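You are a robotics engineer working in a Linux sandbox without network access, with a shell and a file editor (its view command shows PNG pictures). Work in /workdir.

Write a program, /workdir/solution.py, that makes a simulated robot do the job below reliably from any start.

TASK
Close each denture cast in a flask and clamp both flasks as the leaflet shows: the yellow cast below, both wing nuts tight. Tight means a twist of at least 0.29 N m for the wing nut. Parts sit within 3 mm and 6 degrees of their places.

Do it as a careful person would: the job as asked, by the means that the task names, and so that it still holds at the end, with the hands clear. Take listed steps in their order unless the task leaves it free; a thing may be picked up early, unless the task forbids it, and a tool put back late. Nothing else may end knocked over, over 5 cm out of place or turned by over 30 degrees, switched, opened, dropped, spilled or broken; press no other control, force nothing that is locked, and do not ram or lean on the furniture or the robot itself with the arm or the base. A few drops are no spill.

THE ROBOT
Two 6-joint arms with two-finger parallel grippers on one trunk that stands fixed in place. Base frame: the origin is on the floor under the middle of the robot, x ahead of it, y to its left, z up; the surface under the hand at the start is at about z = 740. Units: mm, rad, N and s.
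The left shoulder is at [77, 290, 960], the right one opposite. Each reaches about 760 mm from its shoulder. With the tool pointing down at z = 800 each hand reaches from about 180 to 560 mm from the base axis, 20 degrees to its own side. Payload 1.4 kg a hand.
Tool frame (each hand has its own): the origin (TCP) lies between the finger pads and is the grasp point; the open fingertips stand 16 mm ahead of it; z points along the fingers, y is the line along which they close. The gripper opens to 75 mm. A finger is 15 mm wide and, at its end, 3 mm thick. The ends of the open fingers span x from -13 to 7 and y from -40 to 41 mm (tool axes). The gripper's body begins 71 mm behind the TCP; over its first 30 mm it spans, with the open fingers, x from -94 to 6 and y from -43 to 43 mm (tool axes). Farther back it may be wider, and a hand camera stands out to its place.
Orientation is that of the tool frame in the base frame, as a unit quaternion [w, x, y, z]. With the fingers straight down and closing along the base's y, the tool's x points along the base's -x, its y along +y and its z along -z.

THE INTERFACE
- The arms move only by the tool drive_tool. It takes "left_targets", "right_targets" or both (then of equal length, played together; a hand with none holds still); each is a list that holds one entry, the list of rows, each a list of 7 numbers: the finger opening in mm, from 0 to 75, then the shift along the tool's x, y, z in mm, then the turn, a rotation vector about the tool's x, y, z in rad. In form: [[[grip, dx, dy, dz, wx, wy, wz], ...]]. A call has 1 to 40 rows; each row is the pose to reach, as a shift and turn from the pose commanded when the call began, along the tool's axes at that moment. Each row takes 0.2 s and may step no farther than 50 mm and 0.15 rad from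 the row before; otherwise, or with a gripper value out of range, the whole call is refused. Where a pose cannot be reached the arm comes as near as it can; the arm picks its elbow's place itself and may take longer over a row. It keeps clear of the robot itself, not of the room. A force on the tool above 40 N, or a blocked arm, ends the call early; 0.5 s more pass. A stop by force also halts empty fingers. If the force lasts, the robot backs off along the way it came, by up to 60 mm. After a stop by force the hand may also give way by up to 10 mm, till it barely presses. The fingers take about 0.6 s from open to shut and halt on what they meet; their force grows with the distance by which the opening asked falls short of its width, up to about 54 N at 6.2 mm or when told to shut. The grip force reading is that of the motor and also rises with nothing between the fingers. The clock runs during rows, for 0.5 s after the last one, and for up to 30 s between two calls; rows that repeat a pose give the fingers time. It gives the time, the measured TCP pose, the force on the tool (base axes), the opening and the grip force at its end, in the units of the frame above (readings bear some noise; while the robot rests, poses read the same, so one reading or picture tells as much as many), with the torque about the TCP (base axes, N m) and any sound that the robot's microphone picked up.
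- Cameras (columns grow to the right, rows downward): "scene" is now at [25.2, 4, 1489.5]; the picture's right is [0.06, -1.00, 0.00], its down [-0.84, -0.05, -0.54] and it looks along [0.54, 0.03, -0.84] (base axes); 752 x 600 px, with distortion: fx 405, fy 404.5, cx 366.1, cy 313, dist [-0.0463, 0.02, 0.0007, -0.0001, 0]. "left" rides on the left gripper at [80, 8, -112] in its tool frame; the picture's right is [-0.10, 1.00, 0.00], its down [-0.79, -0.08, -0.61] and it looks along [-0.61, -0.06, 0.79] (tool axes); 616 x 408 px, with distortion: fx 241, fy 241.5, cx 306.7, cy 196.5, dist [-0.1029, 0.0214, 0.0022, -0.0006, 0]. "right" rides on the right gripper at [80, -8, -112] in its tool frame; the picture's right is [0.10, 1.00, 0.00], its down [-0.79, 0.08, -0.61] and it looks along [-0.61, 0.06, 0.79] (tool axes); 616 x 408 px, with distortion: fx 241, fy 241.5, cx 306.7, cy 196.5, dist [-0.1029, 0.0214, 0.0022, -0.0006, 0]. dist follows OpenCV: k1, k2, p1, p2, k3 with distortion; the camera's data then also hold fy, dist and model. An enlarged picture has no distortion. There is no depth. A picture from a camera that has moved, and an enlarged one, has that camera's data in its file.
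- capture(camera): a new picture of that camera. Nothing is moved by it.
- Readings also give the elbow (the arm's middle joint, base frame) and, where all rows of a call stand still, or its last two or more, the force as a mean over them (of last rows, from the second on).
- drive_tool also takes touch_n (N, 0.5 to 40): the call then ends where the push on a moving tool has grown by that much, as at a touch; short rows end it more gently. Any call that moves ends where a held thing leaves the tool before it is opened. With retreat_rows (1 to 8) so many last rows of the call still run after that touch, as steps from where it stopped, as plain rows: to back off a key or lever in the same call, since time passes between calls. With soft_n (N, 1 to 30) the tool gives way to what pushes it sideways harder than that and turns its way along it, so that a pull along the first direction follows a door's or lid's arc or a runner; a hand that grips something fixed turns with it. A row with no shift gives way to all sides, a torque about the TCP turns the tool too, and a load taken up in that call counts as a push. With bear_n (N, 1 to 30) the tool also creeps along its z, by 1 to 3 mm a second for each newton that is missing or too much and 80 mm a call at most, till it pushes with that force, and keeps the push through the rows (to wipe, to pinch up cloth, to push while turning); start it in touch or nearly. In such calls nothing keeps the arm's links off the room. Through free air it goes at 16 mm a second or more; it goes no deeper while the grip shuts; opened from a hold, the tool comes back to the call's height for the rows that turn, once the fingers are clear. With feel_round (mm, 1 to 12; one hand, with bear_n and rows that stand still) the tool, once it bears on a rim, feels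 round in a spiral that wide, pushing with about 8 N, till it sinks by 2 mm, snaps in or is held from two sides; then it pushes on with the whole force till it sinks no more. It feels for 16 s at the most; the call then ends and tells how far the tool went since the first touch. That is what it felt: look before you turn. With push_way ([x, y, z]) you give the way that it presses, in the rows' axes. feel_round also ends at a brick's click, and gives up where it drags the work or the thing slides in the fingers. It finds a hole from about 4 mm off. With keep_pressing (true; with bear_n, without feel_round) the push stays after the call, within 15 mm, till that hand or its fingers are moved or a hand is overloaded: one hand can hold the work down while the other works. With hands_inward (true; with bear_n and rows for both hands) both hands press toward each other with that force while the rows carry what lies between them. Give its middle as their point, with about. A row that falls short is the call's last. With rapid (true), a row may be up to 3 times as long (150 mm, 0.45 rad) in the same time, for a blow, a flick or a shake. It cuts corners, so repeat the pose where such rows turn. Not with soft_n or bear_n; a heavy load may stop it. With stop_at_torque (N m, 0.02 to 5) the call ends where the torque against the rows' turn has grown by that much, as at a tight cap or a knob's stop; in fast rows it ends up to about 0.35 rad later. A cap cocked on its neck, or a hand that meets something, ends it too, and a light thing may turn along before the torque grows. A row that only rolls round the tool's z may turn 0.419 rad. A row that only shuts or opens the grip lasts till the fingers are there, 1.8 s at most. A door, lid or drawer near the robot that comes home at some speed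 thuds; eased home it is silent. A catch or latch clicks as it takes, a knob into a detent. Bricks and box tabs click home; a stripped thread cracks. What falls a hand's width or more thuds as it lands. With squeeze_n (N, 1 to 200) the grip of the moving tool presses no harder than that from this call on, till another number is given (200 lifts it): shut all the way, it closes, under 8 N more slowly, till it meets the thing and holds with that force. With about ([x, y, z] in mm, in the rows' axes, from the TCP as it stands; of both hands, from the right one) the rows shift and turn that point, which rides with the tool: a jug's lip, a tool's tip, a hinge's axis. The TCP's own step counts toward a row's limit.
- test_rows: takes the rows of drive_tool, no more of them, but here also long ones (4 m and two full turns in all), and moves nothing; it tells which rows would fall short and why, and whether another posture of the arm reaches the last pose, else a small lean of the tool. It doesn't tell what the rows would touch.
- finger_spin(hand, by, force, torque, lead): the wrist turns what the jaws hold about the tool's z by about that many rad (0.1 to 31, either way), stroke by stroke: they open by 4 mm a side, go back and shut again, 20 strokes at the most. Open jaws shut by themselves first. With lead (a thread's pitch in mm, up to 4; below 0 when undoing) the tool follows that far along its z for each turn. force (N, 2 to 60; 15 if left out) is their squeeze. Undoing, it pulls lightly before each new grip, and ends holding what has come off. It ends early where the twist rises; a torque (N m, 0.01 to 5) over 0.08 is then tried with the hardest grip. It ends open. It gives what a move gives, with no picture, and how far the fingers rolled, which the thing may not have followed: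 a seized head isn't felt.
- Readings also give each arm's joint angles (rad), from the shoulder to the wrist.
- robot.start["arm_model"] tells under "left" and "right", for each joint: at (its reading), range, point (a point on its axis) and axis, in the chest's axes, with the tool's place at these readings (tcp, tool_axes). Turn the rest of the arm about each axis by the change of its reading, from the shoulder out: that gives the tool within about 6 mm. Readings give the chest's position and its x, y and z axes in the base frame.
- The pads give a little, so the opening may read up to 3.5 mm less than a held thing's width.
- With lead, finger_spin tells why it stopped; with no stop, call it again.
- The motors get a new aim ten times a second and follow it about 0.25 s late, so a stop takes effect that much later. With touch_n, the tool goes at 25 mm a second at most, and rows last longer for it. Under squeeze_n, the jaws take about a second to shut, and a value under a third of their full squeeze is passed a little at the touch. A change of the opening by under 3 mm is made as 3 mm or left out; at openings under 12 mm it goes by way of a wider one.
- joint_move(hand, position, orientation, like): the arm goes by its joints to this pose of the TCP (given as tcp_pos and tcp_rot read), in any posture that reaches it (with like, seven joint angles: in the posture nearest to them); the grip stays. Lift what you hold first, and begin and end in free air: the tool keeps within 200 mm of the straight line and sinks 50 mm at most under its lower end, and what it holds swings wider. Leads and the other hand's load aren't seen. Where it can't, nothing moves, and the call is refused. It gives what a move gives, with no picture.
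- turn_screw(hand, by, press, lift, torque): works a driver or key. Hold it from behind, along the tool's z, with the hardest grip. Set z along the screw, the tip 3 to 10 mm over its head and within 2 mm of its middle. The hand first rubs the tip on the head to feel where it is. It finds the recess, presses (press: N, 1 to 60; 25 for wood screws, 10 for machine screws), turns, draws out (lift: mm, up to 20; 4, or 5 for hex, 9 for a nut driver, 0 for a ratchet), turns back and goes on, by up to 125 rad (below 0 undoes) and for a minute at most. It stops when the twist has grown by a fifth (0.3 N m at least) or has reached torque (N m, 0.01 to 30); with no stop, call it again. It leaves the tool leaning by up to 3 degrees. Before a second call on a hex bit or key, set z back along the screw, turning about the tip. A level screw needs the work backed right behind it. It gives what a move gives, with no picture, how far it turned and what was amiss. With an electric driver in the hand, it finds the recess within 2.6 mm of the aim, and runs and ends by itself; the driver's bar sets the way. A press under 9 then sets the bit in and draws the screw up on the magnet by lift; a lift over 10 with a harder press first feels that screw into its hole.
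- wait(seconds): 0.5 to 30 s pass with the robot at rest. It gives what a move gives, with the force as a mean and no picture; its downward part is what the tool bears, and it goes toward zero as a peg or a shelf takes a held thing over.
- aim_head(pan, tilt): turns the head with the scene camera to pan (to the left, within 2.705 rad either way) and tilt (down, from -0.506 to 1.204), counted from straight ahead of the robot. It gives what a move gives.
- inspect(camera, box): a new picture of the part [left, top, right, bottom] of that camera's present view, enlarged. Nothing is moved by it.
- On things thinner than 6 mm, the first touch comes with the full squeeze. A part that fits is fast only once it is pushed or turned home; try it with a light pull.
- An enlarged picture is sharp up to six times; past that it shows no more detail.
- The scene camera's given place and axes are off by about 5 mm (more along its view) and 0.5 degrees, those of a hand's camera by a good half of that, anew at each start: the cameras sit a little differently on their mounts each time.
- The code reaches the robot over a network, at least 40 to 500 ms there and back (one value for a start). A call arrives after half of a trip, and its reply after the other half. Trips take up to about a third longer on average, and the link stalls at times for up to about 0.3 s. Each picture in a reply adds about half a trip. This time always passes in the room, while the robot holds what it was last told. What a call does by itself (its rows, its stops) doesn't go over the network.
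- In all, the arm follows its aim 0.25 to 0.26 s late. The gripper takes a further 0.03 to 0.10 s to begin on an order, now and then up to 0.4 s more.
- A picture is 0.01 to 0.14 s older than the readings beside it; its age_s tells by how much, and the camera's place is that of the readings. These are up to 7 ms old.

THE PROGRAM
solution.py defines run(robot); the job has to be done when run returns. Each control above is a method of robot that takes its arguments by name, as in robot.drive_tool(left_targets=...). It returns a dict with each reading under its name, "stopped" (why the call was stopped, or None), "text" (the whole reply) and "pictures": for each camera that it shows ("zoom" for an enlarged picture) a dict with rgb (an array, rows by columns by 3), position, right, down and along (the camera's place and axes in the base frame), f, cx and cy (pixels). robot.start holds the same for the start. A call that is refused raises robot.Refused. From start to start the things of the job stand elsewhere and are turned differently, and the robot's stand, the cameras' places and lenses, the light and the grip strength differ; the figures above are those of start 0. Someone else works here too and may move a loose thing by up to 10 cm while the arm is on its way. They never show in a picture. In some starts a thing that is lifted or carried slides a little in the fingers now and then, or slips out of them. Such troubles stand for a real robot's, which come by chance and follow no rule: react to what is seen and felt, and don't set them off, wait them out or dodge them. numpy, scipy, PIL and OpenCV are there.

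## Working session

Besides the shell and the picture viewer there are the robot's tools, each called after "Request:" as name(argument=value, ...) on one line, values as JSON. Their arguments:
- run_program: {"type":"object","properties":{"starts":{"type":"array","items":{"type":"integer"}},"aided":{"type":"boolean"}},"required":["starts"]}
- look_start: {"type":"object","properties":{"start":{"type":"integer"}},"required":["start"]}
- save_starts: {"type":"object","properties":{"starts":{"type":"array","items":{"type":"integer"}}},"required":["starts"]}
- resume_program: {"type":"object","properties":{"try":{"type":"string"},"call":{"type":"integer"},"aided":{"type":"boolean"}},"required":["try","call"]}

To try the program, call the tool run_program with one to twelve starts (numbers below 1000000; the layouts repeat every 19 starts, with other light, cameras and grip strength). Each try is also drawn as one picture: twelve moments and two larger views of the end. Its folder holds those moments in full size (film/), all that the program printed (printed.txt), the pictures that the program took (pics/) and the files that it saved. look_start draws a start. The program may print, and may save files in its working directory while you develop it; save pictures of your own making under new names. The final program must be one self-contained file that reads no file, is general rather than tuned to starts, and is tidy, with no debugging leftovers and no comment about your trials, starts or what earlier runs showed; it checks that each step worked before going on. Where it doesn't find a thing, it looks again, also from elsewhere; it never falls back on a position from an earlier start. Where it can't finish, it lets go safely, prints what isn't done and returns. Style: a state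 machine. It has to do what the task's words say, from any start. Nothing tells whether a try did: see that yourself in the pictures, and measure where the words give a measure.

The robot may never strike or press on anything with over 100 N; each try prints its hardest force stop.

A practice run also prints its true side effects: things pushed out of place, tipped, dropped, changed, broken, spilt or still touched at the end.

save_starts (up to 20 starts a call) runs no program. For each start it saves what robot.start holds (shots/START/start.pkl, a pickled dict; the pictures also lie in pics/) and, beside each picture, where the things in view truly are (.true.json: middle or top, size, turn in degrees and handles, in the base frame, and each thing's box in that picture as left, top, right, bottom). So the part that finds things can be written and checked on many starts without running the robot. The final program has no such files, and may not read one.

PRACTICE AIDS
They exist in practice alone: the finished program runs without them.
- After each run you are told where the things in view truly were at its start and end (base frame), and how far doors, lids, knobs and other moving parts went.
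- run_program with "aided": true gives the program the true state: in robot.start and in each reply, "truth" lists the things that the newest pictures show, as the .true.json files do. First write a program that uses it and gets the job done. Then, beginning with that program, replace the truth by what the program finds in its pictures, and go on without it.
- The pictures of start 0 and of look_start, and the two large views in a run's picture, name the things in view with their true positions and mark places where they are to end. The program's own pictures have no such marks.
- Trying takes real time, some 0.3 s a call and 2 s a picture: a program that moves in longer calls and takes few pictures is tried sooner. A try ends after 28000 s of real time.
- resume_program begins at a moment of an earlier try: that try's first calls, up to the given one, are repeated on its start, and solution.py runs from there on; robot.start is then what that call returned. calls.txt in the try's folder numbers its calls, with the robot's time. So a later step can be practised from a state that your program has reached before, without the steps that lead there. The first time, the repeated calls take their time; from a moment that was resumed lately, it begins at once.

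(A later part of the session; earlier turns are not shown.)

```bash
cd /workdir; ls; ls dev; wc -l dev/*.py; cat dev/mk.sh; cat dev/geo.py dev/mdl.py
```

```text
dev
m1.png
m2.png
pics
runs
shots
solution.py
start0
tab.py
K.pkl
P.json
R.pkl
arm.py
dbg.py
e1.py
e2.py
e3.py
e4.py
e5.py
e6.py
e7.py
e8.py
ffit.py
fit2.py
fitgeo.py
geo.py
kerr.py
kerr2.py
kin0.py
kin1.py
lay.py
mdl.py
mk.sh
mont.py
par.py
parts.py
plot.py
room.py
show.py
t1.py
t10.py
t11.py
t2.py
t3.py
t4.py
t5.py
t6.py
t7.py
t8.py
t9.py
vis.py
  178 dev/arm.py
   25 dev/dbg.py
   36 dev/e1.py
   26 dev/e2.py
   28 dev/e3.py
   32 dev/e4.py
   34 dev/e5.py
   19 dev/e6.py
   22 dev/e7.py
   11 dev/e8.py
   42 dev/ffit.py
   46 dev/fit2.py
   51 dev/fitgeo.py
   94 dev/geo.py
   35 dev/kerr.py
   34 dev/kerr2.py
   24 dev/kin0.py
   59 dev/kin1.py
   12 dev/lay.py
  147 dev/mdl.py
    9 dev/mont.py
   69 dev/par.py
   99 dev/parts.py
   16 dev/plot.py
  136 dev/room.py
    7 dev/show.py
   21 dev/t1.py
    9 dev/t10.py
   16 dev/t11.py
   12 dev/t2.py
   16 dev/t3.py
   16 dev/t4.py
    8 dev/t5.py
   29 dev/t6.py
   15 dev/t7.py
   20 dev/t8.py
    5 dev/t9.py
  307 dev/vis.py
 1765 total
#!/bin/bash
# usage: mk.sh a.py b.py ... : concatenate into solution.py
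cat "$@" | grep -v '^from \(geo\|mdl\|parts\|vis\|arm\|room\|see\|plan\|act\|job\) import' > /workdir/solution.py
"""Packs two denture flasks and clamps them.  Units: mm, rad, N, s."""
import math

import cv2
import numpy as np
from scipy import ndimage
from scipy.spatial import ConvexHull, cKDTree
from scipy.spatial.transform import Rotation

# ---------------------------------------------------------------- poses

TABLE = 740.0
UP = np.array([0.0, 0.0, 1.0])
rad = math.radians
norm = np.linalg.norm


def rot(vector):
    return cv2.Rodrigues(np.asarray(vector, float))[0]


def rotvec(R):
    skew = np.array([R[2, 1] - R[1, 2], R[0, 2] - R[2, 0], R[1, 0] - R[0, 1]]) / 2
    sine, cosine = norm(skew), (np.trace(R) - 1) / 2
    if sine < 1e-6:
        return skew if cosine > 0 else cv2.Rodrigues(np.ascontiguousarray(R))[0].ravel()
    return skew * math.atan2(sine, cosine) / sine


def rot_x(a):
    c, s = math.cos(a), math.sin(a)
    return np.array([[1, 0, 0], [0, c, -s], [0, s, c]])


def rot_y(a):
    c, s = math.cos(a), math.sin(a)
    return np.array([[c, 0, s], [0, 1, 0], [-s, 0, c]])


def rot_z(a):
    c, s = math.cos(a), math.sin(a)
    return np.array([[c, -s, 0], [s, c, 0], [0, 0, 1]])


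def pose(R=None, p=(0, 0, 0)):
    T = np.eye(4)
    if R is not None:
        T[:3, :3] = R
    T[:3, 3] = p
    return T


def shift(x=0.0, y=0.0, z=0.0):
    return pose(None, (x, y, z))


def flat(x, y, yaw, z=TABLE):
    return pose(rot_z(yaw), (x, y, z))


def inv(T):
    return pose(T[:3, :3].T, -T[:3, :3].T @ T[:3, 3])


def apply(T, points):
    return np.asarray(points, float) @ T[:3, :3].T + T[:3, 3]


def nudged(T, step):
    """T shifted by step[:3] and turned about its own origin by step[3:], along the outer axes."""
    return pose(rot(step[3:]) @ T[:3, :3], T[:3, 3] + step[:3])


def gap(T, start):
    """The step that nudges start onto T."""
    return np.concatenate([T[:3, 3] - start[:3, 3], rotvec(T[:3, :3] @ start[:3, :3].T)])


def yaw_of(T):
    return math.atan2(T[1, 0] - T[0, 1], T[0, 0] + T[1, 1])


def tilt_of(T):
    return math.acos(np.clip(T[2, 2], -1, 1))


def wrap(a, period=2 * math.pi):
    return (a + period / 2) % period - period / 2


def unit(v):
    return v / np.maximum(norm(v, axis=-1, keepdims=True), 1e-9)


from geo import *
# ---------------------------------------------------------------- shapes

BENCH = (205, 205, 205)
BRASS = (200, 168, 98)
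PLASTER = (205, 200, 198)
SLATE = (102, 116, 136)
STEEL = (160, 160, 165)
RED = (215, 85, 85)
GREEN = (50, 135, 75)
GUM = (215, 95, 115)
TOOTH = (232, 222, 208)
YELLOW = (218, 182, 108)
BLUE = (125, 165, 205)
BLACK = (55, 53, 56)


class Shape:
    """Flat faces with colours, and the edges between them."""

    def __init__(self):
        self.faces, self.colours, self.edges, self.sides, self.creased = [], [], [], [], []

    def loft(self, loops, colours, smooth=(), mute=(), faceted=False):
        """Skins anticlockwise loops that follow a profile outward, up and inward again.

        Smooth loops show only as outlines, mute ones never; faceted shows the seams as well.
        """
        first, n = len(self.faces), len(loops[0])
        bands = len(loops) - 1
        closed = np.allclose(loops[0], loops[-1])
        for k in range(bands):
            low, high = loops[k], loops[k + 1]
            for i in range(n):
                j = (i + 1) % n
                self.faces.append([low[i], low[j], high[j], high[i]])
                self.colours.append(colours[k] if isinstance(colours, list) else colours)
                self._edge(low[j], high[j], first + k * n + i, first + k * n + j, faceted)
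                if (k or closed) and k not in mute:
                    self._edge(low[i], low[j], first + (k - 1) % bands * n + i, first + k * n + i,
                               k not in smooth)
        return self

    def _edge(self, a, b, face, other, creased):
        self.edges.append([a, b])
        self.sides.append([face, other])
        self.creased.append(creased)

    def finish(self, spacing=3.0):
        self.faces, self.colours = np.array(self.faces, float), np.array(self.colours, float)
        self.edges, sides = np.array(self.edges, float), np.array(self.sides)
        self.normals = unit(np.cross(self.faces[:, 2] - self.faces[:, 0], self.faces[:, 3] - self.faces[:, 1]))
        span = self.edges[:, 1] - self.edges[:, 0]
        length = norm(span, axis=1)
        bend = (self.normals[sides[:, 0]] * self.normals[sides[:, 1]]).sum(1)
        repaint = (self.colours[sides[:, 0]] != self.colours[sides[:, 1]]).any(1)
        count = np.where((length > 0.8) & ((bend < 0.999) | repaint), np.ceil(length / spacing), 0).astype(int)
        self.on_edge = np.repeat(np.arange(len(count)), count)
        self.at = np.concatenate([(np.arange(c) + 0.5) / max(c, 1) for c in count])
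        self.points = self.edges[self.on_edge, 0] + self.at[:, None] * span[self.on_edge]
        self.ways = unit(span)[self.on_edge]
        self.weights = (length / np.maximum(count, 1) / spacing)[self.on_edge]
        self.between = sides[self.on_edge]
        self.crease = np.array(self.creased)[self.on_edge]
        corners = self.faces.reshape(-1, 3)
        self.low, self.high = corners.min(0), corners.max(0)
        self.middle = (self.low + self.high) / 2
        self.radius = norm(corners - self.middle, axis=1).max()
        self.hull = Hull(corners)
        self.cloud = thinned(np.vstack([spread_over(face) for face in self.faces]), 4)
        return self


class Hull:
    """The convex hull of some points."""

    def __init__(self, points):
        points = np.array(points, float)
        hull = ConvexHull(points)
        self.corners = points[hull.vertices]
        normals = np.unique(hull.equations[:, :3].round(2), axis=0)
        self.normals = np.vstack([unit(normals[::1 + len(normals) // 40]), np.eye(3), -np.eye(3)])
        self.offsets = (self.corners @ self.normals.T).max(0)

    def distance(self, points, most=60.0):
        """A lower bound of the distance to the nearest of the points; below 0 if that lies inside."""
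        near = points[((points < self.offsets[-6:-3] + most) & (points > -self.offsets[-3:] - most)).all(1)]
        return float((near @ self.normals.T - self.offsets).max(1).min(initial=most))


def spread_over(face):
    a, b, c, d = face
    u = np.linspace(0, 1, 2 + int(max(norm(b - a), norm(c - d)) / 2.5))[:, None, None]
    v = np.linspace(0, 1, 2 + int(max(norm(d - a), norm(c - b)) / 2.5))[:, None]
    return ((1 - v) * (a + u * (b - a)) + v * (d + u * (c - d))).reshape(-1, 3)


def thinned(points, cell):
    return points[np.unique(np.floor(points / cell) @ (1e6, 1e3, 1), return_index=True)[1]]


def level(xy, z):
    return np.column_stack([xy, np.full(len(xy), float(z))])


def hub(loop):
    return np.tile(loop.mean(0), (len(loop), 1))


def circle(radius, z, x=0.0, y=0.0, n=16):
    a = np.arange(n) * 2 * math.pi / n
    return level(np.column_stack([x + radius * np.cos(a), y + radius * np.sin(a)]), z)


def mirrored(half):
    """A polygon from its right half, listed from front to back."""
    half = np.array(half, float)
    return np.vstack([half, half[::-1][half[::-1, 0] > 0] * [-1, 1]])


def outline(corners, z, grow=0.0, rounding=0.0):
    """A convex polygon grown outward, with its corners rounded, as a loop at height z."""
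    corners = np.array(corners, float)
    way = unit(np.roll(corners, -1, 0) - corners)
    after = np.column_stack([way[:, 1], -way[:, 0]])
    before = np.roll(after, 1, 0)
    mitre = (before + after) / (1 + (before * after).sum(1))[:, None]
    if not rounding:
        return level(corners + grow * mitre, z)
    radius = max(rounding + grow, 0.5)
    centre = corners + (grow - radius) * mitre
    arcs = [centre + radius * way for way in (before, unit(before + after), after)]
    return level(np.stack(arcs, 1).reshape(-1, 2), z)


def rectangle(half_x, half_y):
    return [(half_x, -half_y), (half_x, half_y), (-half_x, half_y), (-half_x, -half_y)]


def solid(shape, loops, colour, **options):
    return shape.loft([hub(loops[0])] + loops + [hub(loops[-1])], colour, **options)


def tube(shape, loops, colour, **options):
    return shape.loft(loops + loops[:1], colour, **options)
```

```bash
cd /workdir/dev; cat parts.py vis.py
```

```text
from mdl import *
# Each part stands on z = 0.  The flask's flat back faces +y, and the posts stand on the x axis.

FLASK = mirrored([(15.9, -43.7), (35.8, -30.8), (47.7, 0.1), (47.7, 26.5), (38.1, 40.8)])
CAST = mirrored([(0, -31.8), (20.3, -24.2), (32.9, 11.3), (25.3, 26.1)])
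POSTS = (-68.0, 68.0)
POST_TOP = 196.0


def flask(z, grow=0.0):
    return outline(FLASK, z, grow, 8.7)


def clamp_shape():
    shape = solid(Shape(), [outline(rectangle(85.8, 55.5), z, 0, 11.2) for z in (0, 13.4)], SLATE)
    shape.loft([flask(13.4, 6.2), flask(17.4, 6.2), flask(17.4, 3.6), flask(14.1, 0.9), flask(13.4, 0.9)], SLATE)
    for x in POSTS:
        solid(shape, [circle(4.85, 13.4, x), circle(4.85, 192.3, x), circle(4.1, 192.3, x), circle(4.1, 195.6, x)],
              STEEL, mute=(3,))
    return shape.finish()


def bottom_shape():
    loops = [flask(0), flask(21.8), flask(21.8, -4.1), flask(26.7, -5.8), flask(26.7, -7.1), flask(13, -7.1)]
    return solid(Shape(), loops, [BRASS] * 6 + [PLASTER]).finish()


def ring_shape():
    return tube(Shape(), [flask(0), flask(31.8), flask(31.8, -3.75), flask(0, -3.75)], BRASS).finish()


def lid_shape():
    window = np.clip(flask(0)[:, :2], (-29, -16), (29, 16))
    shape = tube(Shape(), [flask(0, -4.6), flask(5.2, -3.9), flask(5.2), flask(10.5), level(window, 10.5),
                           level(window, 5.2)], BRASS)
    return solid(shape, [outline(rectangle(7, 16), z) for z in (5.2, 10.5)], BRASS).finish()


def bar_shape(width, height, rounding, colour):
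    shape = solid(Shape(), [outline(rectangle(83, width / 2), z, 0, rounding) for z in (0, height)], colour)
    for x in POSTS:
        shape.loft([circle(r, height + 0.05, x) for r in (6.7, 5.7, 0)], [colour, tuple(0.35 * np.array(colour))])
    return shape.finish()


def spring_shape():
    loops = [circle(r, z) for r, z in ((8.6, 0), (10.1, 2), (10.1, 28), (8.6, 30), (8.1, 30), (6.6, 28), (6.6, 0))]
    colours = [GREEN] * 4 + [(30, 85, 48), (22, 55, 34), GREEN]
    return tube(Shape(), loops, colours, smooth=(0, 1, 2, 3, 4, 6)).finish(1.5)


def nut_shape():
    shape = tube(Shape(), [circle(9.9, 0), circle(9.9, 12.2), circle(5.25, 12.2), circle(5.25, 0)],
                 [STEEL, STEEL, (70, 70, 70), STEEL])
    x, z = np.array([(9.5, 0.5), (17.2, 5.9), (23.7, 17), (22, 22.8), (15.4, 22.2), (8.7, 11.6)]).T
    for sign in (1, -1):
        solid(shape, [np.column_stack([sign * x, np.full(6, sign * y), z]) for y in (1.8, -1.8)], STEEL, smooth=(1, 2))
    return shape.finish(1.5)


def arch(t):
    """A point of the row of teeth, with the ways along and across it."""
    along = unit(np.array([25.2 * math.cos(t), 47 * math.sin(t), 0]))
    return np.array([25.2 * math.sin(t), 23.5 - 47 * math.cos(t), 0]), along, np.cross(UP, along)


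def cast_shape(colour):
    shape = solid(Shape(), [outline(CAST, 0), outline(CAST, 10.2)], colour)
    section = circle(1, 0, n=10)
    gum = [point + np.outer(6.6 * section[:, 0], across) + np.outer(14.8 + 6.1 * section[:, 1], UP)
           for point, _, across in map(arch, np.linspace(-math.pi / 2, math.pi / 2, 15))]
    solid(shape, gum, GUM, smooth=range(2, 15))
    palate = np.array([arch(t)[0][:2] for t in np.linspace(-1.39, 1.39, 7)])
    solid(shape, [level(palate, 9.2), level(palate, 19.4)], GUM)
    teeth = [(0.15, 4.5, 2.3), (0.43, 4.5, 2.3), (0.63, 3.5, 4), (0.84, 3.5, 4), (1.03, 3.5, 4), (1.23, 4.5, 5.1),
             (1.43, 4.5, 5.1)]
    for t, length, width in teeth:
        for point, along, across in (arch(t), arch(-t)):
            frame = pose(np.column_stack([length * along, width * across, 3.55 * UP]), point + 22.6 * UP)
            crown = [apply(frame, circle(r, z, n=8)) for r, z in ((0.85, -0.7), (1.04, 0), (0.9, 0.6), (0.5, 1))]
            solid(shape, crown, TOOTH, smooth=range(9))
    return shape.finish()


def finger_shape(sign):
    """A finger in the tool's frame, its pad on y = 0."""
    sections = [(-62, -90, 4, 24, 16), (-48, -66, 4, 24, 14), (-38, -46.3, 4.1, 18.8, 10.6), (-14.1, -28.8, 7.6, 6.3, 5),
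                (13.3, -9.9, 7, 1.7, 2.6), (16, -5, 4.7, 1.8, 1.8)]
    loops = [level(np.array([(back, 0), (front, 0), (front, sign * thick), (back, sign * thin)][::sign]), z)
             for z, back, front, thick, thin in sections]
    return solid(Shape(), loops, BLACK, smooth=range(9)).finish(1.5)


SHAPES = {'clamp': clamp_shape(), 'bottom': bottom_shape(), 'ring': ring_shape(), 'lid': lid_shape(),
          'yellow cast': cast_shape(YELLOW), 'blue cast': cast_shape(BLUE), 'plate': bar_shape(48, 9.7, 10, STEEL),
          'yoke': bar_shape(25.8, 11.6, 8.5, RED), 'spring': spring_shape(), 'nut': nut_shape()}
FINGERS = {sign: finger_shape(sign) for sign in (1, -1)}


from parts import *
# ---------------------------------------------------------------- fitting shapes to pictures

# Brightness and two colour contrasts, from relative changes of red, green and blue.
CONTRAST = np.array([[0.35, 0.45, 0.2], [1.2, 0.0, -1.2], [-0.9, 1.8, -0.9]]).T


class Body:
    """A shape at a pose."""

    def __init__(self, kind, T, shape=None):
        self.kind, self.T, self.shape = kind, T, shape or SHAPES[kind]

    @property
    def middle(self):
        return apply(self.T, self.shape.middle)

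    @property
    def cloud(self):
        return apply(self.T, self.shape.cloud)

    def move(self, T):
        self.T = T


class Camera:
    """A camera's pose (x right, y down, z along), and the bodies that move with it."""

    def __init__(self, T, riders=()):
        self.T, self.riders = T, list(riders)

    def move(self, T):
        for rider in self.riders:
            rider.move(T @ inv(self.T) @ rider.T)
        self.T = T


def stated_pose(picture):
    u, _, v = np.linalg.svd(np.column_stack([picture['right'], picture['down'], picture['along']]))
    return pose(u @ v, picture['position'])


class View:
    """A picture free of distortion."""

    def __init__(self, picture, camera=None):
        self.f, self.centre = picture['f'], np.array([picture['cx'], picture['cy']])
        rgb = picture['rgb']
        if picture.get('dist') is not None:
            lens = np.array([[self.f, 0, self.centre[0]], [0, picture['fy'], self.centre[1]], [0, 0, 1]])
            ideal = lens.copy()
            ideal[1, 1] = self.f
            rgb = cv2.undistort(rgb, lens, np.asarray(picture['dist']), None, ideal)
        self.rgb = cv2.GaussianBlur(rgb.astype(np.float32), (0, 0), 0.7)
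        self.size = np.array(rgb.shape[1::-1])
        self.camera = camera or Camera(stated_pose(picture))
        self.hidden = None
        self.pyramid = {}

    @property
    def T(self):
        return self.camera.T

    def gradients(self, scale):
        """The contrasts across columns and across rows, in the picture shrunk by that scale."""
        if scale not in self.pyramid:
            small = cv2.resize(self.rgb, None, fx=1 / scale, fy=1 / scale, interpolation=cv2.INTER_AREA)
            small = np.pad(cv2.GaussianBlur(small, (0, 0), 0.6), ((1, 1), (1, 1), (0, 0)), 'edge')
            self.pyramid[scale] = np.stack([contrast(small[1:-1, 2:], small[1:-1, :-2]),
                                            contrast(small[2:, 1:-1], small[:-2, 1:-1])], 2).astype(np.float32)
        return self.pyramid[scale]

    def pixels(self, local):
        return self.centre + self.f * local[..., :2] / np.maximum(local[..., 2:], 1.0)

    def project(self, points):
        return self.pixels(apply(inv(self.T), points))

    def rays(self, pixels):
        xy = (np.asarray(pixels, float) - self.centre) / self.f
        return np.concatenate([xy, np.ones(xy.shape[:-1] + (1,))], -1)

    def on_level(self, pixels, z):
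        rays = self.rays(pixels) @ self.T[:3, :3].T
        return self.T[:3, 3] + rays * ((z - self.T[2, 3]) / np.minimum(rays[..., 2:], -1e-3))

    def sample(self, pixels):
        grid = pixels.astype(np.float32)
        return cv2.remap(self.rgb, grid[..., 0], grid[..., 1], cv2.INTER_LINEAR, borderMode=cv2.BORDER_REPLICATE)

    def shows(self, pixels, border=4):
        inside = ((pixels > border) & (pixels < self.size - border - 1)).all(-1)
        if self.hidden is not None:
            u, v = np.clip(pixels, 0, self.size - 1).astype(int).T
            inside &= ~self.hidden[v, u]
        return inside


def shaded(body):
    upward = body.shape.normals @ body.T[2, :3]
    light = np.where(upward > 0, 0.55 + 0.45 * upward, 0.55 + 0.2 * upward)[:, None]
    colours = body.shape.colours
    peak = colours.max(1, keepdims=True)
    return peak * light * (colours / peak) ** (1.6 - 0.6 * light)


def trace(view, bodies, pixels):
    """Depth and colour of the nearest face at each pixel; the bench where there is none."""
    rays = view.rays(pixels).astype(np.float32)
    nearness, colour = np.zeros(len(rays)), np.tile(np.array(BENCH, float) * 0.9, (len(rays), 1))
    to_camera = inv(view.T)
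    for body in bodies:
        T = to_camera @ body.T
        middle = apply(T, body.shape.middle)
        near = np.flatnonzero(norm(np.cross(unit(rays), middle), axis=1) < body.shape.radius)
        if not len(near):
            continue
        faces, normals = apply(T, body.shape.faces), body.shape.normals @ T[:3, :3].T
        offset = (faces[:, 0] * normals).sum(1)
        front = np.flatnonzero(offset < -1e-6)
        if not len(front):
            continue
        faces = faces[front]
        walls = np.cross(faces, np.roll(faces, -1, 1) - faces).astype(np.float32)
        some = rays[near]
        inside = some @ walls[:, 0].T <= 1e-3
        for k in range(1, 4):
            inside &= some @ walls[:, k].T <= 1e-3
        inverse = (some @ (normals[front] / offset[front, None]).astype(np.float32).T) * inside
        face = inverse.argmax(1)
        best = inverse[np.arange(len(near)), face]
        nearer = best > nearness[near]
        nearness[near[nearer]] = best[nearer]
        colour[near[nearer]] = shaded(body)[front[face[nearer]]]
    return 1 / np.maximum(nearness, 1e-9), colour


def contrast(a, b):
    return (2 * (a - b) / (a + b + 30)) @ CONTRAST


class Edges:
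    """The points of a body's edges that a view should show, and the contrast across each."""

    def __init__(self, view, body, others=(), most=600):
        shape, T = body.shape, inv(view.T) @ body.T
        facing = ((inv(T)[:3, 3] - shape.faces[:, 0]) * shape.normals).sum(1) > 0
        a, b = facing[shape.between].T
        local = apply(T, shape.points)
        pixels = view.pixels(local)
        index = np.flatnonzero(np.where(shape.crease, a | b, a != b) & (local[:, 2] > 25) & view.shows(pixels))
        if len(index) > most:
            index = index[np.linspace(0, len(index) - 1, most).astype(int)]
        local, pixels = local[index], pixels[index]
        along = view.pixels(local + shape.ways[index] @ T[:3, :3].T) - pixels
        across = unit(along[:, ::-1] * [1, -1])
        depth, colour = trace(view, [body] + [other for other in others if other is not body],
                              np.vstack([pixels + across, pixels - across]))
        n = len(index)
        slack = 1.5 + 5 * local[:, 2] / view.f
        expected = contrast(colour[:n], colour[n:])
        seen = (abs(np.minimum(depth[:n], depth[n:]) - local[:, 2]) < slack) & (norm(expected, axis=1) > 0.12)
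        self.view, self.body = view, body
        self.index, self.across, self.expected = index[seen], across[seen], expected[seen]
        self.points = shape.points[self.index]
        stretch = norm(along, axis=1) * local[:, 2] / view.f
        self.weights = (shape.weights[index] * np.minimum(stretch, 1))[seen]

    def __len__(self):
        return len(self.index)

    def pixels(self):
        return self.view.project(apply(self.body.T, self.points))

    def profile(self, reach, stride=1.0):
        """How well, and how steeply, the picture shows each edge at offsets across it."""
        offsets = np.arange(-reach - 1, reach + 2) * stride
        line = self.pixels()[:, None] + offsets[None, :, None] * self.across[:, None]
        along = self.across[:, None, ::-1] * [1.5, -1.5]
        rgb = (self.view.sample(line - along) + self.view.sample(line) + self.view.sample(line + along)) / 3
        seen = contrast(rgb[:, 2:], rgb[:, :-2])
        quality, match = self.agreement(seen)
        return quality, match * (rgb[:, 2:] + rgb[:, :-2]).sum(2)

    def agreement(self, seen):
        size = norm(self.expected, axis=1)[:, None].astype(np.float32)
        match = np.einsum('nkc,nc->nk', seen, self.expected.astype(np.float32)) / size
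        miss = np.sqrt(np.maximum(np.einsum('nkc,nkc->nk', seen, seen) - match ** 2, 0))
        good = np.maximum(match - 0.5 * miss, 0)
        return good / (good + 0.04 + 0.1 * size), match

    def motion(self, owner):
        """How each pixel moves with a step of the body or of the camera."""
        world, pixels = apply(self.body.T, self.points), self.pixels()
        steps = np.eye(6) * np.array([1, 1, 1, 0.01, 0.01, 0.01]) * (1 if owner is self.body else -1)
        moved = [world + step[:3] + np.cross(step[3:], world - owner.T[:3, 3]) for step in steps]
        return np.stack([(self.view.project(points) - pixels) / abs(step.sum())
                         for points, step in zip(moved, steps)], 2)

    def score(self, pixels, scale):
        """The summed match of the edges for each of many placings (points x placings x 2)."""
        field = self.view.gradients(scale)
        cells = np.clip((pixels + 0.5) / scale, 0, np.array(field.shape[1::-1]) - 1).astype(int)
        both = field[cells[..., 1], cells[..., 0]]
        seen = np.einsum('nkac,na->nkc', both, self.across.astype(np.float32))
        return self.weights @ self.agreement(seen)[0]

    def find(self, reach):
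        """Looks for each edge within reach pixels; sets found (pixels), offset and quality."""
        quality, slope = self.profile(reach + 1)
        peak = (slope[:, 1:-1] >= slope[:, :-2]) & (slope[:, 1:-1] > slope[:, 2:])
        offsets = np.arange(-reach, reach + 1)
        best = (quality[:, 1:-1] * peak * np.exp(-0.5 * (offsets / reach) ** 2)).argmax(1)
        rows = np.arange(len(best))
        a, b, c = slope[rows, best], slope[rows, best + 1], slope[rows, best + 2]
        self.offset = offsets[best] + np.clip(0.5 * (a - c) / np.minimum(a - 2 * b + c, -1e-6), -0.5, 0.5)
        self.quality = np.clip(2.5 * quality[rows, best + 1] - 0.3, 0, 1) * peak[rows, best]
        self.found = self.pixels() + self.offset[:, None] * self.across

    def slopes(self):
        """The edges' misses in pixels, and their change with a step of the body and of the camera."""
        view, world = self.view, apply(self.body.T, self.points)
        local = apply(inv(view.T), world)
        miss = ((view.pixels(local) - self.found) * self.across).sum(1)
        sideways = view.f * self.across / local[:, 2:]
        pull = np.column_stack([sideways, -(sideways * local[:, :2]).sum(1) / local[:, 2]]) @ view.T[:3, :3].T
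        return (miss, np.hstack([pull, np.cross(world - self.body.T[:3, 3], pull)]),
                -np.hstack([pull, np.cross(world - view.T[:3, 3], pull)]))

    def support(self, within=1.5):
        """The share of the edges that the picture shows where they should be."""
        if len(self) < 3:
            return 0.0
        self.find(3)
        hit = self.quality * np.exp(-0.5 * (self.offset / within) ** 2)
        return float(hit @ self.weights / self.weights.sum())


def information(spread):
    """From the spreads of x, y, z (mm) and of the turns about them (degrees)."""
    return np.diag(1 / (np.array(spread, float) * [1, 1, 1, rad(1), rad(1), rad(1)]) ** 2)


def refine(pairs, priors, scene, reaches=(6, 3, 3), most=400):
    """Fits the poses of the bodies and cameras in priors {owner: (pose, information)} to the pictures.

    Returns the information of the fit, in the order of priors.
    """
    slot = {owner: slice(6 * k, 6 * k + 6) for k, owner in enumerate(priors)}
    for reach in reaches:
        groups = [edges for edges in (Edges(view, body, scene, most) for view, body in pairs) if len(edges) > 2]
        for edges in groups:
            edges.find(reach)
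        for tolerance in (reach / 2, reach / 3, reach / 4):
            H, g = np.zeros((6 * len(slot),) * 2), np.zeros(6 * len(slot))
            for owner, (T, info) in priors.items():
                H[slot[owner], slot[owner]] += info
                g[slot[owner]] += info @ gap(owner.T, T)
            for edges in groups:
                miss, by_body, by_camera = edges.slopes()
                weight = 0.3 * edges.quality * edges.weights / (1 + (miss / tolerance) ** 2)
                parts = [(slot[owner], J) for owner, J in ((edges.body, by_body), (edges.view.camera, by_camera))
                         if owner in slot]
                for rows, J in parts:
                    g[rows] += J.T @ (weight * miss)
                    for columns, K in parts:
                        H[rows, columns] += J.T @ (weight[:, None] * K)
            step = -np.linalg.solve(H, g)
            for owner in priors:
                owner.move(nudged(owner.T, step[slot[owner]]))
    return H


def sweep(pairs, owner, info, scene, tries=1200, most=160):
    """Moves a body or camera to the best match of edges within its spread, coarse to fine."""
    share = max(30, most // len(pairs))
    groups = [edges for edges in (Edges(view, body, scene, 2 * share) for view, body in pairs) if len(edges) > 2]
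    if not groups:
        return 0.0
    motions = [edges.motion(owner) for edges in groups]
    starts = [edges.pixels() for edges in groups]
    J = np.concatenate(motions).reshape(-1, 6)
    effect = J.T @ J / len(J)
    blur = math.sqrt(np.trace(effect @ np.linalg.inv(info)))
    scale = int(2 ** np.clip(round(math.log2(max(blur, 1) / 4)), 0, 3))
    chance = np.random.default_rng(0)
    steps = chance.standard_normal((tries, 6)) @ np.linalg.cholesky(np.linalg.inv(info)).T
    steps[0] = 0
    total = sum(edges.weights.sum() for edges in groups)
    for fineness in [scale] + [scale >> k for k in range(4) if scale >> k] + [0.5]:
        score = sum(edges.score(start[:, None] + (motion @ steps.T).transpose(0, 2, 1), max(fineness, 1))
                    for edges, start, motion in zip(groups, starts, motions)) / total
        score -= 0.004 * ((steps @ info) * steps).sum(1)
        best = steps[np.argsort(-score)[:12]]
        jitter = np.linalg.cholesky(np.linalg.inv(2 * info + effect / (0.6 * fineness) ** 2)).T
        steps = np.vstack([best, np.repeat(best, 30, 0) + chance.standard_normal((360, 6)) @ jitter])
    owner.move(nudged(owner.T, best[0]))
    return float(score.max())


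def support(pairs, scene):
    """The share of the visible edges that are where they should be, and how many are visible."""
    groups = [Edges(view, body, scene) for view, body in pairs]
    total = sum(edges.weights.sum() for edges in groups)
    return sum(edges.support() * edges.weights.sum() for edges in groups) / max(total, 1e-6), total
```

```bash
cd /workdir/dev; cat arm.py room.py
```

```text
from vis import *
# ---------------------------------------------------------------- arms

DOWN = np.diag([-1.0, 1.0, -1.0])
WRIST_TO_TCP = np.array([44.0, 0.0, 166.3])
LOWEST = np.array([-2.3, -1.3, 0.45, -1.535, -1.535, -2.058])
HIGHEST = np.array([2.3, 2.05, 3.05, 1.535, 1.535, 2.058])
STIFFNESS = np.array([80.0, 80.0, 80.0, 10.0, 10.0, 10.0])
FRICTION = np.array([7.5, 27.0, 19.0, 19.0, 20.0, 16.0]) / 1000
# Spreads of an arm's errors: its joints' zeros, its base, its tool, and what changes with posture.
ARM_ERRORS = np.array([0.022] * 6 + [4.5] * 3 + [0.012] * 3 + [1.0] * 3 + [0.004] * 3 + [1.3, 1.3, 0.8] + [0.003] * 3)


def links(side, q):
    """Where shoulder, elbow, forearm's end and wrist are, and the tool's pose."""
    swing, pitch = rot_z(q[0]), rot_y(q[1] + q[2] + q[3] - math.pi)
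    shoulder = np.array([60.0, 300.0 * side, 960.0]) + 20 * swing[:, 0]
    elbow = shoulder + swing @ rot_y(q[1]) @ (0, 0, 264)
    forearm = elbow + swing @ rot_y(q[1] + q[2] - math.pi / 2) @ (245, 0, 60)
    wrist = forearm - 74 * swing @ pitch[:, 2]
    R = swing @ pitch @ rot_x(q[4]) @ rot_z(q[5]) @ DOWN
    return np.array([shoulder, elbow, forearm, wrist]), pose(R, wrist + R @ WRIST_TO_TCP)


def forward(side, q):
    return links(side, q)[1]


def inverse(side, T):
    """The joint angles for a tool pose, or None if it is too far."""
    x, y, z = T[:3, 3] - T[:3, :3] @ WRIST_TO_TCP - (60, 300 * side, 960)
    swing = math.atan2(y, x)
    M = rot_z(-swing) @ T[:3, :3] @ DOWN
    pitch = math.atan2(M[0, 2], M[2, 2])
    r, z = math.hypot(x, y) - 20 + 74 * math.sin(pitch), z + 74 * math.cos(pitch)
    upper, lower = 264, math.hypot(245, 60)
    cosine = (r * r + z * z - upper ** 2 - lower ** 2) / (2 * upper * lower)
    if abs(cosine) > 1:
        return None
    bend = math.acos(cosine)
    lean = math.atan2(r, z) - math.atan2(lower * math.sin(bend), upper + lower * cosine)
    elbow = bend + math.atan2(60, 245)
    return np.array([swing, lean, elbow, wrap(pitch + math.pi - lean - elbow), math.asin(np.clip(-M[1, 2], -1, 1)),
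                     math.atan2(M[1, 0], M[1, 1])])


def jacobian(side, q):
    T = forward(side, q)
    return np.column_stack([gap(forward(side, q + step), T) for step in 1e-5 * np.eye(6)]) / 1e-5


def leeway(q):
    """How far the joints are from their limits, with room left to overcome friction."""
    return -9.0 if q is None else float((np.minimum(q - LOWEST, HIGHEST - q) - FRICTION).min())


class Arm:
    """An arm's readings, what is known of its errors and friction, and what it holds."""

    def __init__(self, name, start):
        self.name, self.side = name, 1 if name == 'left' else -1
        self.errors, self.doubt = np.zeros(len(ARM_ERRORS)), np.diag(ARM_ERRORS ** 2)
        self.q = None
        self.read(start)
        self.aim, self.grip = self.q.copy(), 75.0
        self.mount = inv(forward(self.side, self.q)) @ stated_pose(start['pictures'][name])
        self.friction, self.sag = FRICTION.copy(), np.zeros(6)
        self.held, self.hold = None, None

    def read(self, reply):
        angles = reply[self.name + '_joint angles']
        q = np.array([-self.side * angles[0], angles[1], angles[3], angles[4],
                      self.side * (angles[5] - math.pi / 2), self.side * angles[6]])
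        J = jacobian(self.side, q)[:3]
        miss = reply[self.name + '_tcp_pos'] - forward(self.side, q)[:3, 3]
        q += J.T @ np.linalg.solve(J @ J.T + 2e4 * np.eye(3), miss)
        if self.q is not None:
            travel = norm(q - self.q)
            keep = np.ones(len(ARM_ERRORS))
            keep[18:] = math.exp(-travel / 1.5 - 0.05 * min(travel / 0.01, 1))
            self.errors *= keep
            self.doubt = self.doubt * np.outer(keep, keep) + np.diag((1 - keep ** 2) * ARM_ERRORS ** 2)
        self.q, self.opening = q, reply[self.name + '_opening']
        self.force = np.array(reply[self.name + '_ft_force'])
        self.torque = np.array(reply[self.name + '_wrist_torque'])

    def frames(self, errors):
        base = shift(60, 300 * self.side, 960)
        return nudged(base, errors[6:12]) @ inv(base), nudged(np.eye(4), errors[12:18])

    def tool(self, q=None, errors=None):
        """Where the tool truly is at these readings."""
        errors = self.errors if errors is None else errors
        base, tip = self.frames(errors)
        return nudged(base @ forward(self.side, (self.q if q is None else q) + errors[:6]) @ tip, errors[18:])

    def joints(self, T):
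        """The readings at which the tool truly has this pose, or None."""
        base, tip = self.frames(self.errors)
        q = inverse(self.side, inv(base) @ nudged(T, -self.errors[18:]) @ inv(tip))
        return None if q is None else q - self.errors[:6]

    def camera(self):
        """The hand camera's pose, its covariance, and how it depends on the arm's errors."""
        T = self.tool() @ self.mount
        J = np.column_stack([gap(self.tool(errors=self.errors + step) @ self.mount, T) / step.sum()
                             for step in np.diag(0.01 * ARM_ERRORS)])
        return T, J @ self.doubt @ J.T, J

    def learn(self, T, covariance):
        """Takes in the camera's pose as fitted to a picture, with camera() as the prior."""
        _, before, J = self.camera()
        gain = self.doubt @ J.T @ np.linalg.inv(before)
        for _ in range(2):
            self.errors += gain @ gap(T, self.tool() @ self.mount)
        self.doubt -= gain @ (before - covariance) @ gain.T

    def aims(self, path):
        """The commands that make the joints follow a path of readings in spite of friction."""
        path = np.array(path)
        steps = np.diff(np.vstack([self.q, path]), axis=0)
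        moving = (abs(steps) > 1e-5) & (abs(steps).sum(0) > 4e-4)
        return np.clip(path + self.sag + self.friction * np.sign(steps) * moving, LOWEST, HIGHEST)


class Stopped(Exception):
    """A move ended early."""


class Drive:
    """Sends joint paths to the robot as rows."""

    def __init__(self, robot):
        self.robot = robot
        self.arms = [Arm(name, robot.start) for name in ('left', 'right')]
        for arm in self.arms:
            self.anchor(arm)

    def note(self, reply):
        for arm in self.arms:
            arm.read(reply)
        return reply

    def anchor(self, arm):
        """Makes the commanded pose known, by commanding the pose that the arm has."""
        arm.aim = np.clip(arm.q + arm.sag, LOWEST, HIGHEST)
        T = forward(arm.side, arm.aim)
        self.note(self.robot.joint_move(hand=arm.name, position=T[:3, 3].tolist(),
                                        orientation=np.roll(Rotation.from_matrix(T[:3, :3]).as_quat(), 1).tolist()))

    def send(self, aims, **options):
        """Plays the commands {arm: joint angles}, one a row, or more rows where a step is too long."""
        arms = list(aims)
        count = max(len(aims[arm]) for arm in arms)
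        last, steps = np.array([arm.aim for arm in arms]), []
        for k in range(count):
            goal = np.array([aims[arm][min(k, len(aims[arm]) - 1)] for arm in arms])
            gaps = np.array([gap(forward(arm.side, a), forward(arm.side, b)) for arm, a, b in zip(arms, goal, last)])
            n = 1 + int(max(norm(gaps[:, :3], axis=1).max() / 44, norm(gaps[:, 3:], axis=1).max() / 0.12))
            steps += list(np.linspace(last, goal, n + 1)[1:])
            last = goal
        while steps:
            origins = [inv(forward(arm.side, arm.aim)) for arm in arms]
            rows = []
            while steps and len(rows) < 40 and not (rows and norm(np.array(rows[-1])[:, 4:], axis=1).max() > 1.8):
                last = steps.pop(0)
                rows.append([[float(arm.grip), *gap(origin @ forward(arm.side, q), np.eye(4)).tolist()]
                             for arm, origin, q in zip(arms, origins, last)])
            targets = {arm.name + '_targets': [[row[k] for row in rows]] for k, arm in enumerate(arms)}
            reply = self.note(self.robot.drive_tool(**targets, **options))
            for arm, q in zip(arms, last):
                arm.aim = q
            if reply['stopped']:
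                for arm in arms:
                    self.anchor(arm)
                raise Stopped(reply['stopped'])


from arm import *
# ---------------------------------------------------------------- room to move


def block(x0, x1, y0, y1, z0, z1):
    return [(x, y, z) for x in (x0, x1) for y in (y0, y1) for z in (z0, z1)]


FINGER_CORNERS = FINGERS[1].faces.reshape(-1, 3)
FINGER_TIP = Hull(FINGER_CORNERS[FINGER_CORNERS[:, 2] > -15])
FINGER_ROOT = Hull(np.vstack([FINGER_CORNERS[FINGER_CORNERS[:, 2] < -14], block(-90, 6, 0, 24, -71, -62)]))
HOUSING = [Hull(block(-94, 6, -43, 43, -101, -64)),
           Hull(np.vstack([circle(32, z, -44, n=8) for z in (-100, -200)] + [block(-95, -73, -25, 25, -115, -100)]))]
CAMERAS = {side: [Hull(apply(pose(rot_y(-0.66), (80, 8 * side, -112)), block(-14, 14, -14, 14, -20, 6))),
                  Hull(block(-20, -10, -6, 6, -132, -118) + block(75, 85, 8 * side - 6, 8 * side + 6, -132, -118))]
           for side in (1, -1)}
LINK_RADIUS = 48.0


def hand_points(arm, T, opening):
    """Corners of the hand, to stand for it as an obstacle."""
    finger = FINGERS[1].cloud[::3] + (0, opening / 2, 0)
    rest = [hull.corners for hull in HOUSING + CAMERAS[arm.side]]
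    middles = [(corners[:, None] + corners).reshape(-1, 3) / 2 for corners in rest]
    return apply(T, np.vstack([finger, finger * (1, -1, 1)] + middles))


def finger_room(T, opening, cloud):
    """The distance from the fingertips to the nearest of the points."""
    local = apply(inv(T), cloud)
    local[:, 1] = abs(local[:, 1]) - opening / 2
    return FINGER_TIP.distance(local)


def hand_room(side, T, opening, cloud):
    """The distance from the hand above its fingertips to the points and to the table."""
    local = apply(inv(T), cloud)
    local = local[norm(local - (-20, 0, -100), axis=1) < 190]
    hulls = HOUSING + CAMERAS[side]
    room = min(hull.distance(local) for hull in hulls)
    corners = np.vstack([hull.corners for hull in hulls] + [block(-90, 6, -opening / 2 - 24, opening / 2 + 24, -71, -62)])
    local[:, 1] = abs(local[:, 1]) - opening / 2
    return min(room, FINGER_ROOT.distance(local) + 3, apply(T, corners)[:, 2].min() - TABLE)


def link_room(side, q, cloud):
    """The distance from the forearm and the wrist to the points."""
    (_, elbow, forearm, wrist), _ = links(side, q)
    outward = rot_z(q[0]) @ rot_y(q[1] + q[2] + q[3] - math.pi)[:, 0]
    cloud = cloud[cloud[:, 2] > min(forearm[2], wrist[2], wrist[2] + 45 * outward[2]) - LINK_RADIUS - 40]
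    room = 60.0
    for a, b in ((elbow, forearm), (forearm, wrist), (wrist, wrist + 45 * outward)):
        along = np.clip((cloud - a) @ (b - a) / ((b - a) @ (b - a)), 0, 1)
        room = min(room, norm(cloud - a - along[:, None] * (b - a), axis=1).min(initial=999) - LINK_RADIUS)
    return room


def travel_room(arm, q, cloud):
    """The distance from the arm, and from what it holds, to the points and to the table."""
    T = arm.tool(q)
    cloud = cloud[(cloud[:, 2] > TABLE + 60) | (norm(cloud - T[:3, 3], axis=1) < 220)]
    tips = apply(T, block(-6, 6, -arm.grip / 2 - 3, arm.grip / 2 + 3, 15, 16))
    opening = max(arm.grip, arm.opening)
    room = min(finger_room(T, opening, cloud), hand_room(arm.side, T, opening, cloud),
               link_room(arm.side, q, cloud), tips[:, 2].min() - TABLE)
    if arm.held:
        carried, hull = T @ arm.hold, arm.held.shape.hull
        room = min(room, hull.distance(apply(inv(carried), cloud)), apply(carried, hull.corners)[:, 2].min() - TABLE)
    return room


# ---------------------------------------------------------------- grasps


class Grasp:
    """A tool pose in a part's frame, with the part's width there and the opening to come and go with."""

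    def __init__(self, spot, heading, pitch, width, play, cost=0.0, fit_to_place=True):
        R = rot_z(heading) @ rot_y(-pitch) @ DOWN
        lowest = (FINGER_TIP.corners * (1, 0, 1) @ R[2]).min()
        self.T = pose(R, (*(spot[:2] - 10 * R[:2, 2]), spot[2] - lowest))
        self.width, self.opening = width, min(width + 2 * play, 75.0)
        self.pitch, self.cost = pitch, cost + 2.5 * abs(pitch)
        self.fit_to_place = fit_to_place and abs(pitch) < rad(25)


def pinches(kind):
    """Where a part can be pinched: fingertip spot, closing direction, width, play, cost, fitness for placing."""
    across, along = math.pi / 2, 0.0
    if kind in ('ring', 'bottom'):
        wall, z = (3.9, 17.0) if kind == 'ring' else (7.1, 14.5)
        for a, b in zip(FLASK, np.roll(FLASK, -1, 0)):
            length, way = norm(b - a), unit(b - a)
            inward = np.array([-way[1], way[0]])
            for offset in [] if length < 20 else [0] if length < 60 else [0, -10, 10, -20, 20]:
                spot = (a + b) / 2 + offset * way + wall / 2 * inward
                yield (*spot, z), math.atan2(inward[1], inward[0]), wall, 8, 0.4 * (length < 30) + abs(offset) / 50, True
    elif kind == 'lid':
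        yield (0, 0, 2), along, 14, 7.5, 0, True
        for sign in (1, -1):
            yield (38.4 * sign, 7, 2), along, 18.7, 8, 1, False
            yield (18 * sign, 28.4, 2), across, 24.8, 8, 1, False
    elif kind in ('plate', 'yoke'):
        for x in (0, -12, 12, -25, 25, -45, 45):
            yield (x, 0, 1.5), across, 48 if kind == 'plate' else 26, 10, abs(x) / 25, abs(x) < 20
    elif kind.endswith('cast'):
        yield (0, -7.5, 11.5), across, 45.2, 7, 0, True
        yield (0, 16, 11.5), along, 63, 6, 0.3, True
    elif kind == 'spring':
        for heading in np.arange(12) * math.pi / 12:
            yield (0, 0, 11), heading, 20.6, 10, 0, True
            yield (0, 0, 18), heading, 20.6, 10, 0.5, False
    elif kind == 'nut':
        yield (0, 0, 2), across, 20, 10, 0, True
        yield (0, 0, 13), along, 47.4, 9, 1, False
        for sign in (1, -1):
            yield (17 * sign, 0, 11), across, 4, 10, 0.7, False


def grasps_of(kind):
    found = []
    for spot, closing, width, play, cost, fit in pinches(kind):
        for heading in (closing - math.pi / 2, closing + math.pi / 2):
            for pitch in np.radians([0, -10, 10, -20, 20, -30, 30, -38, 38, 44, 50, 55]):
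                grasp = Grasp(np.array(spot, float), heading, pitch, width, play, cost, fit and (kind != 'nut' or not pitch))
                cloud = SHAPES[kind].cloud
                sides = cloud[cloud[:, 2] > spot[2] - 0.5]
                if finger_room(grasp.T, grasp.opening, sides) > 1 and hand_room(1, shift(z=TABLE) @ grasp.T, grasp.opening,
                                                                                cloud + TABLE * UP) > 3:
                    found.append(grasp)
    return sorted(found, key=lambda grasp: grasp.cost)


GRASPS = {kind: grasps_of(kind) for kind in SHAPES if kind != 'clamp'}
```

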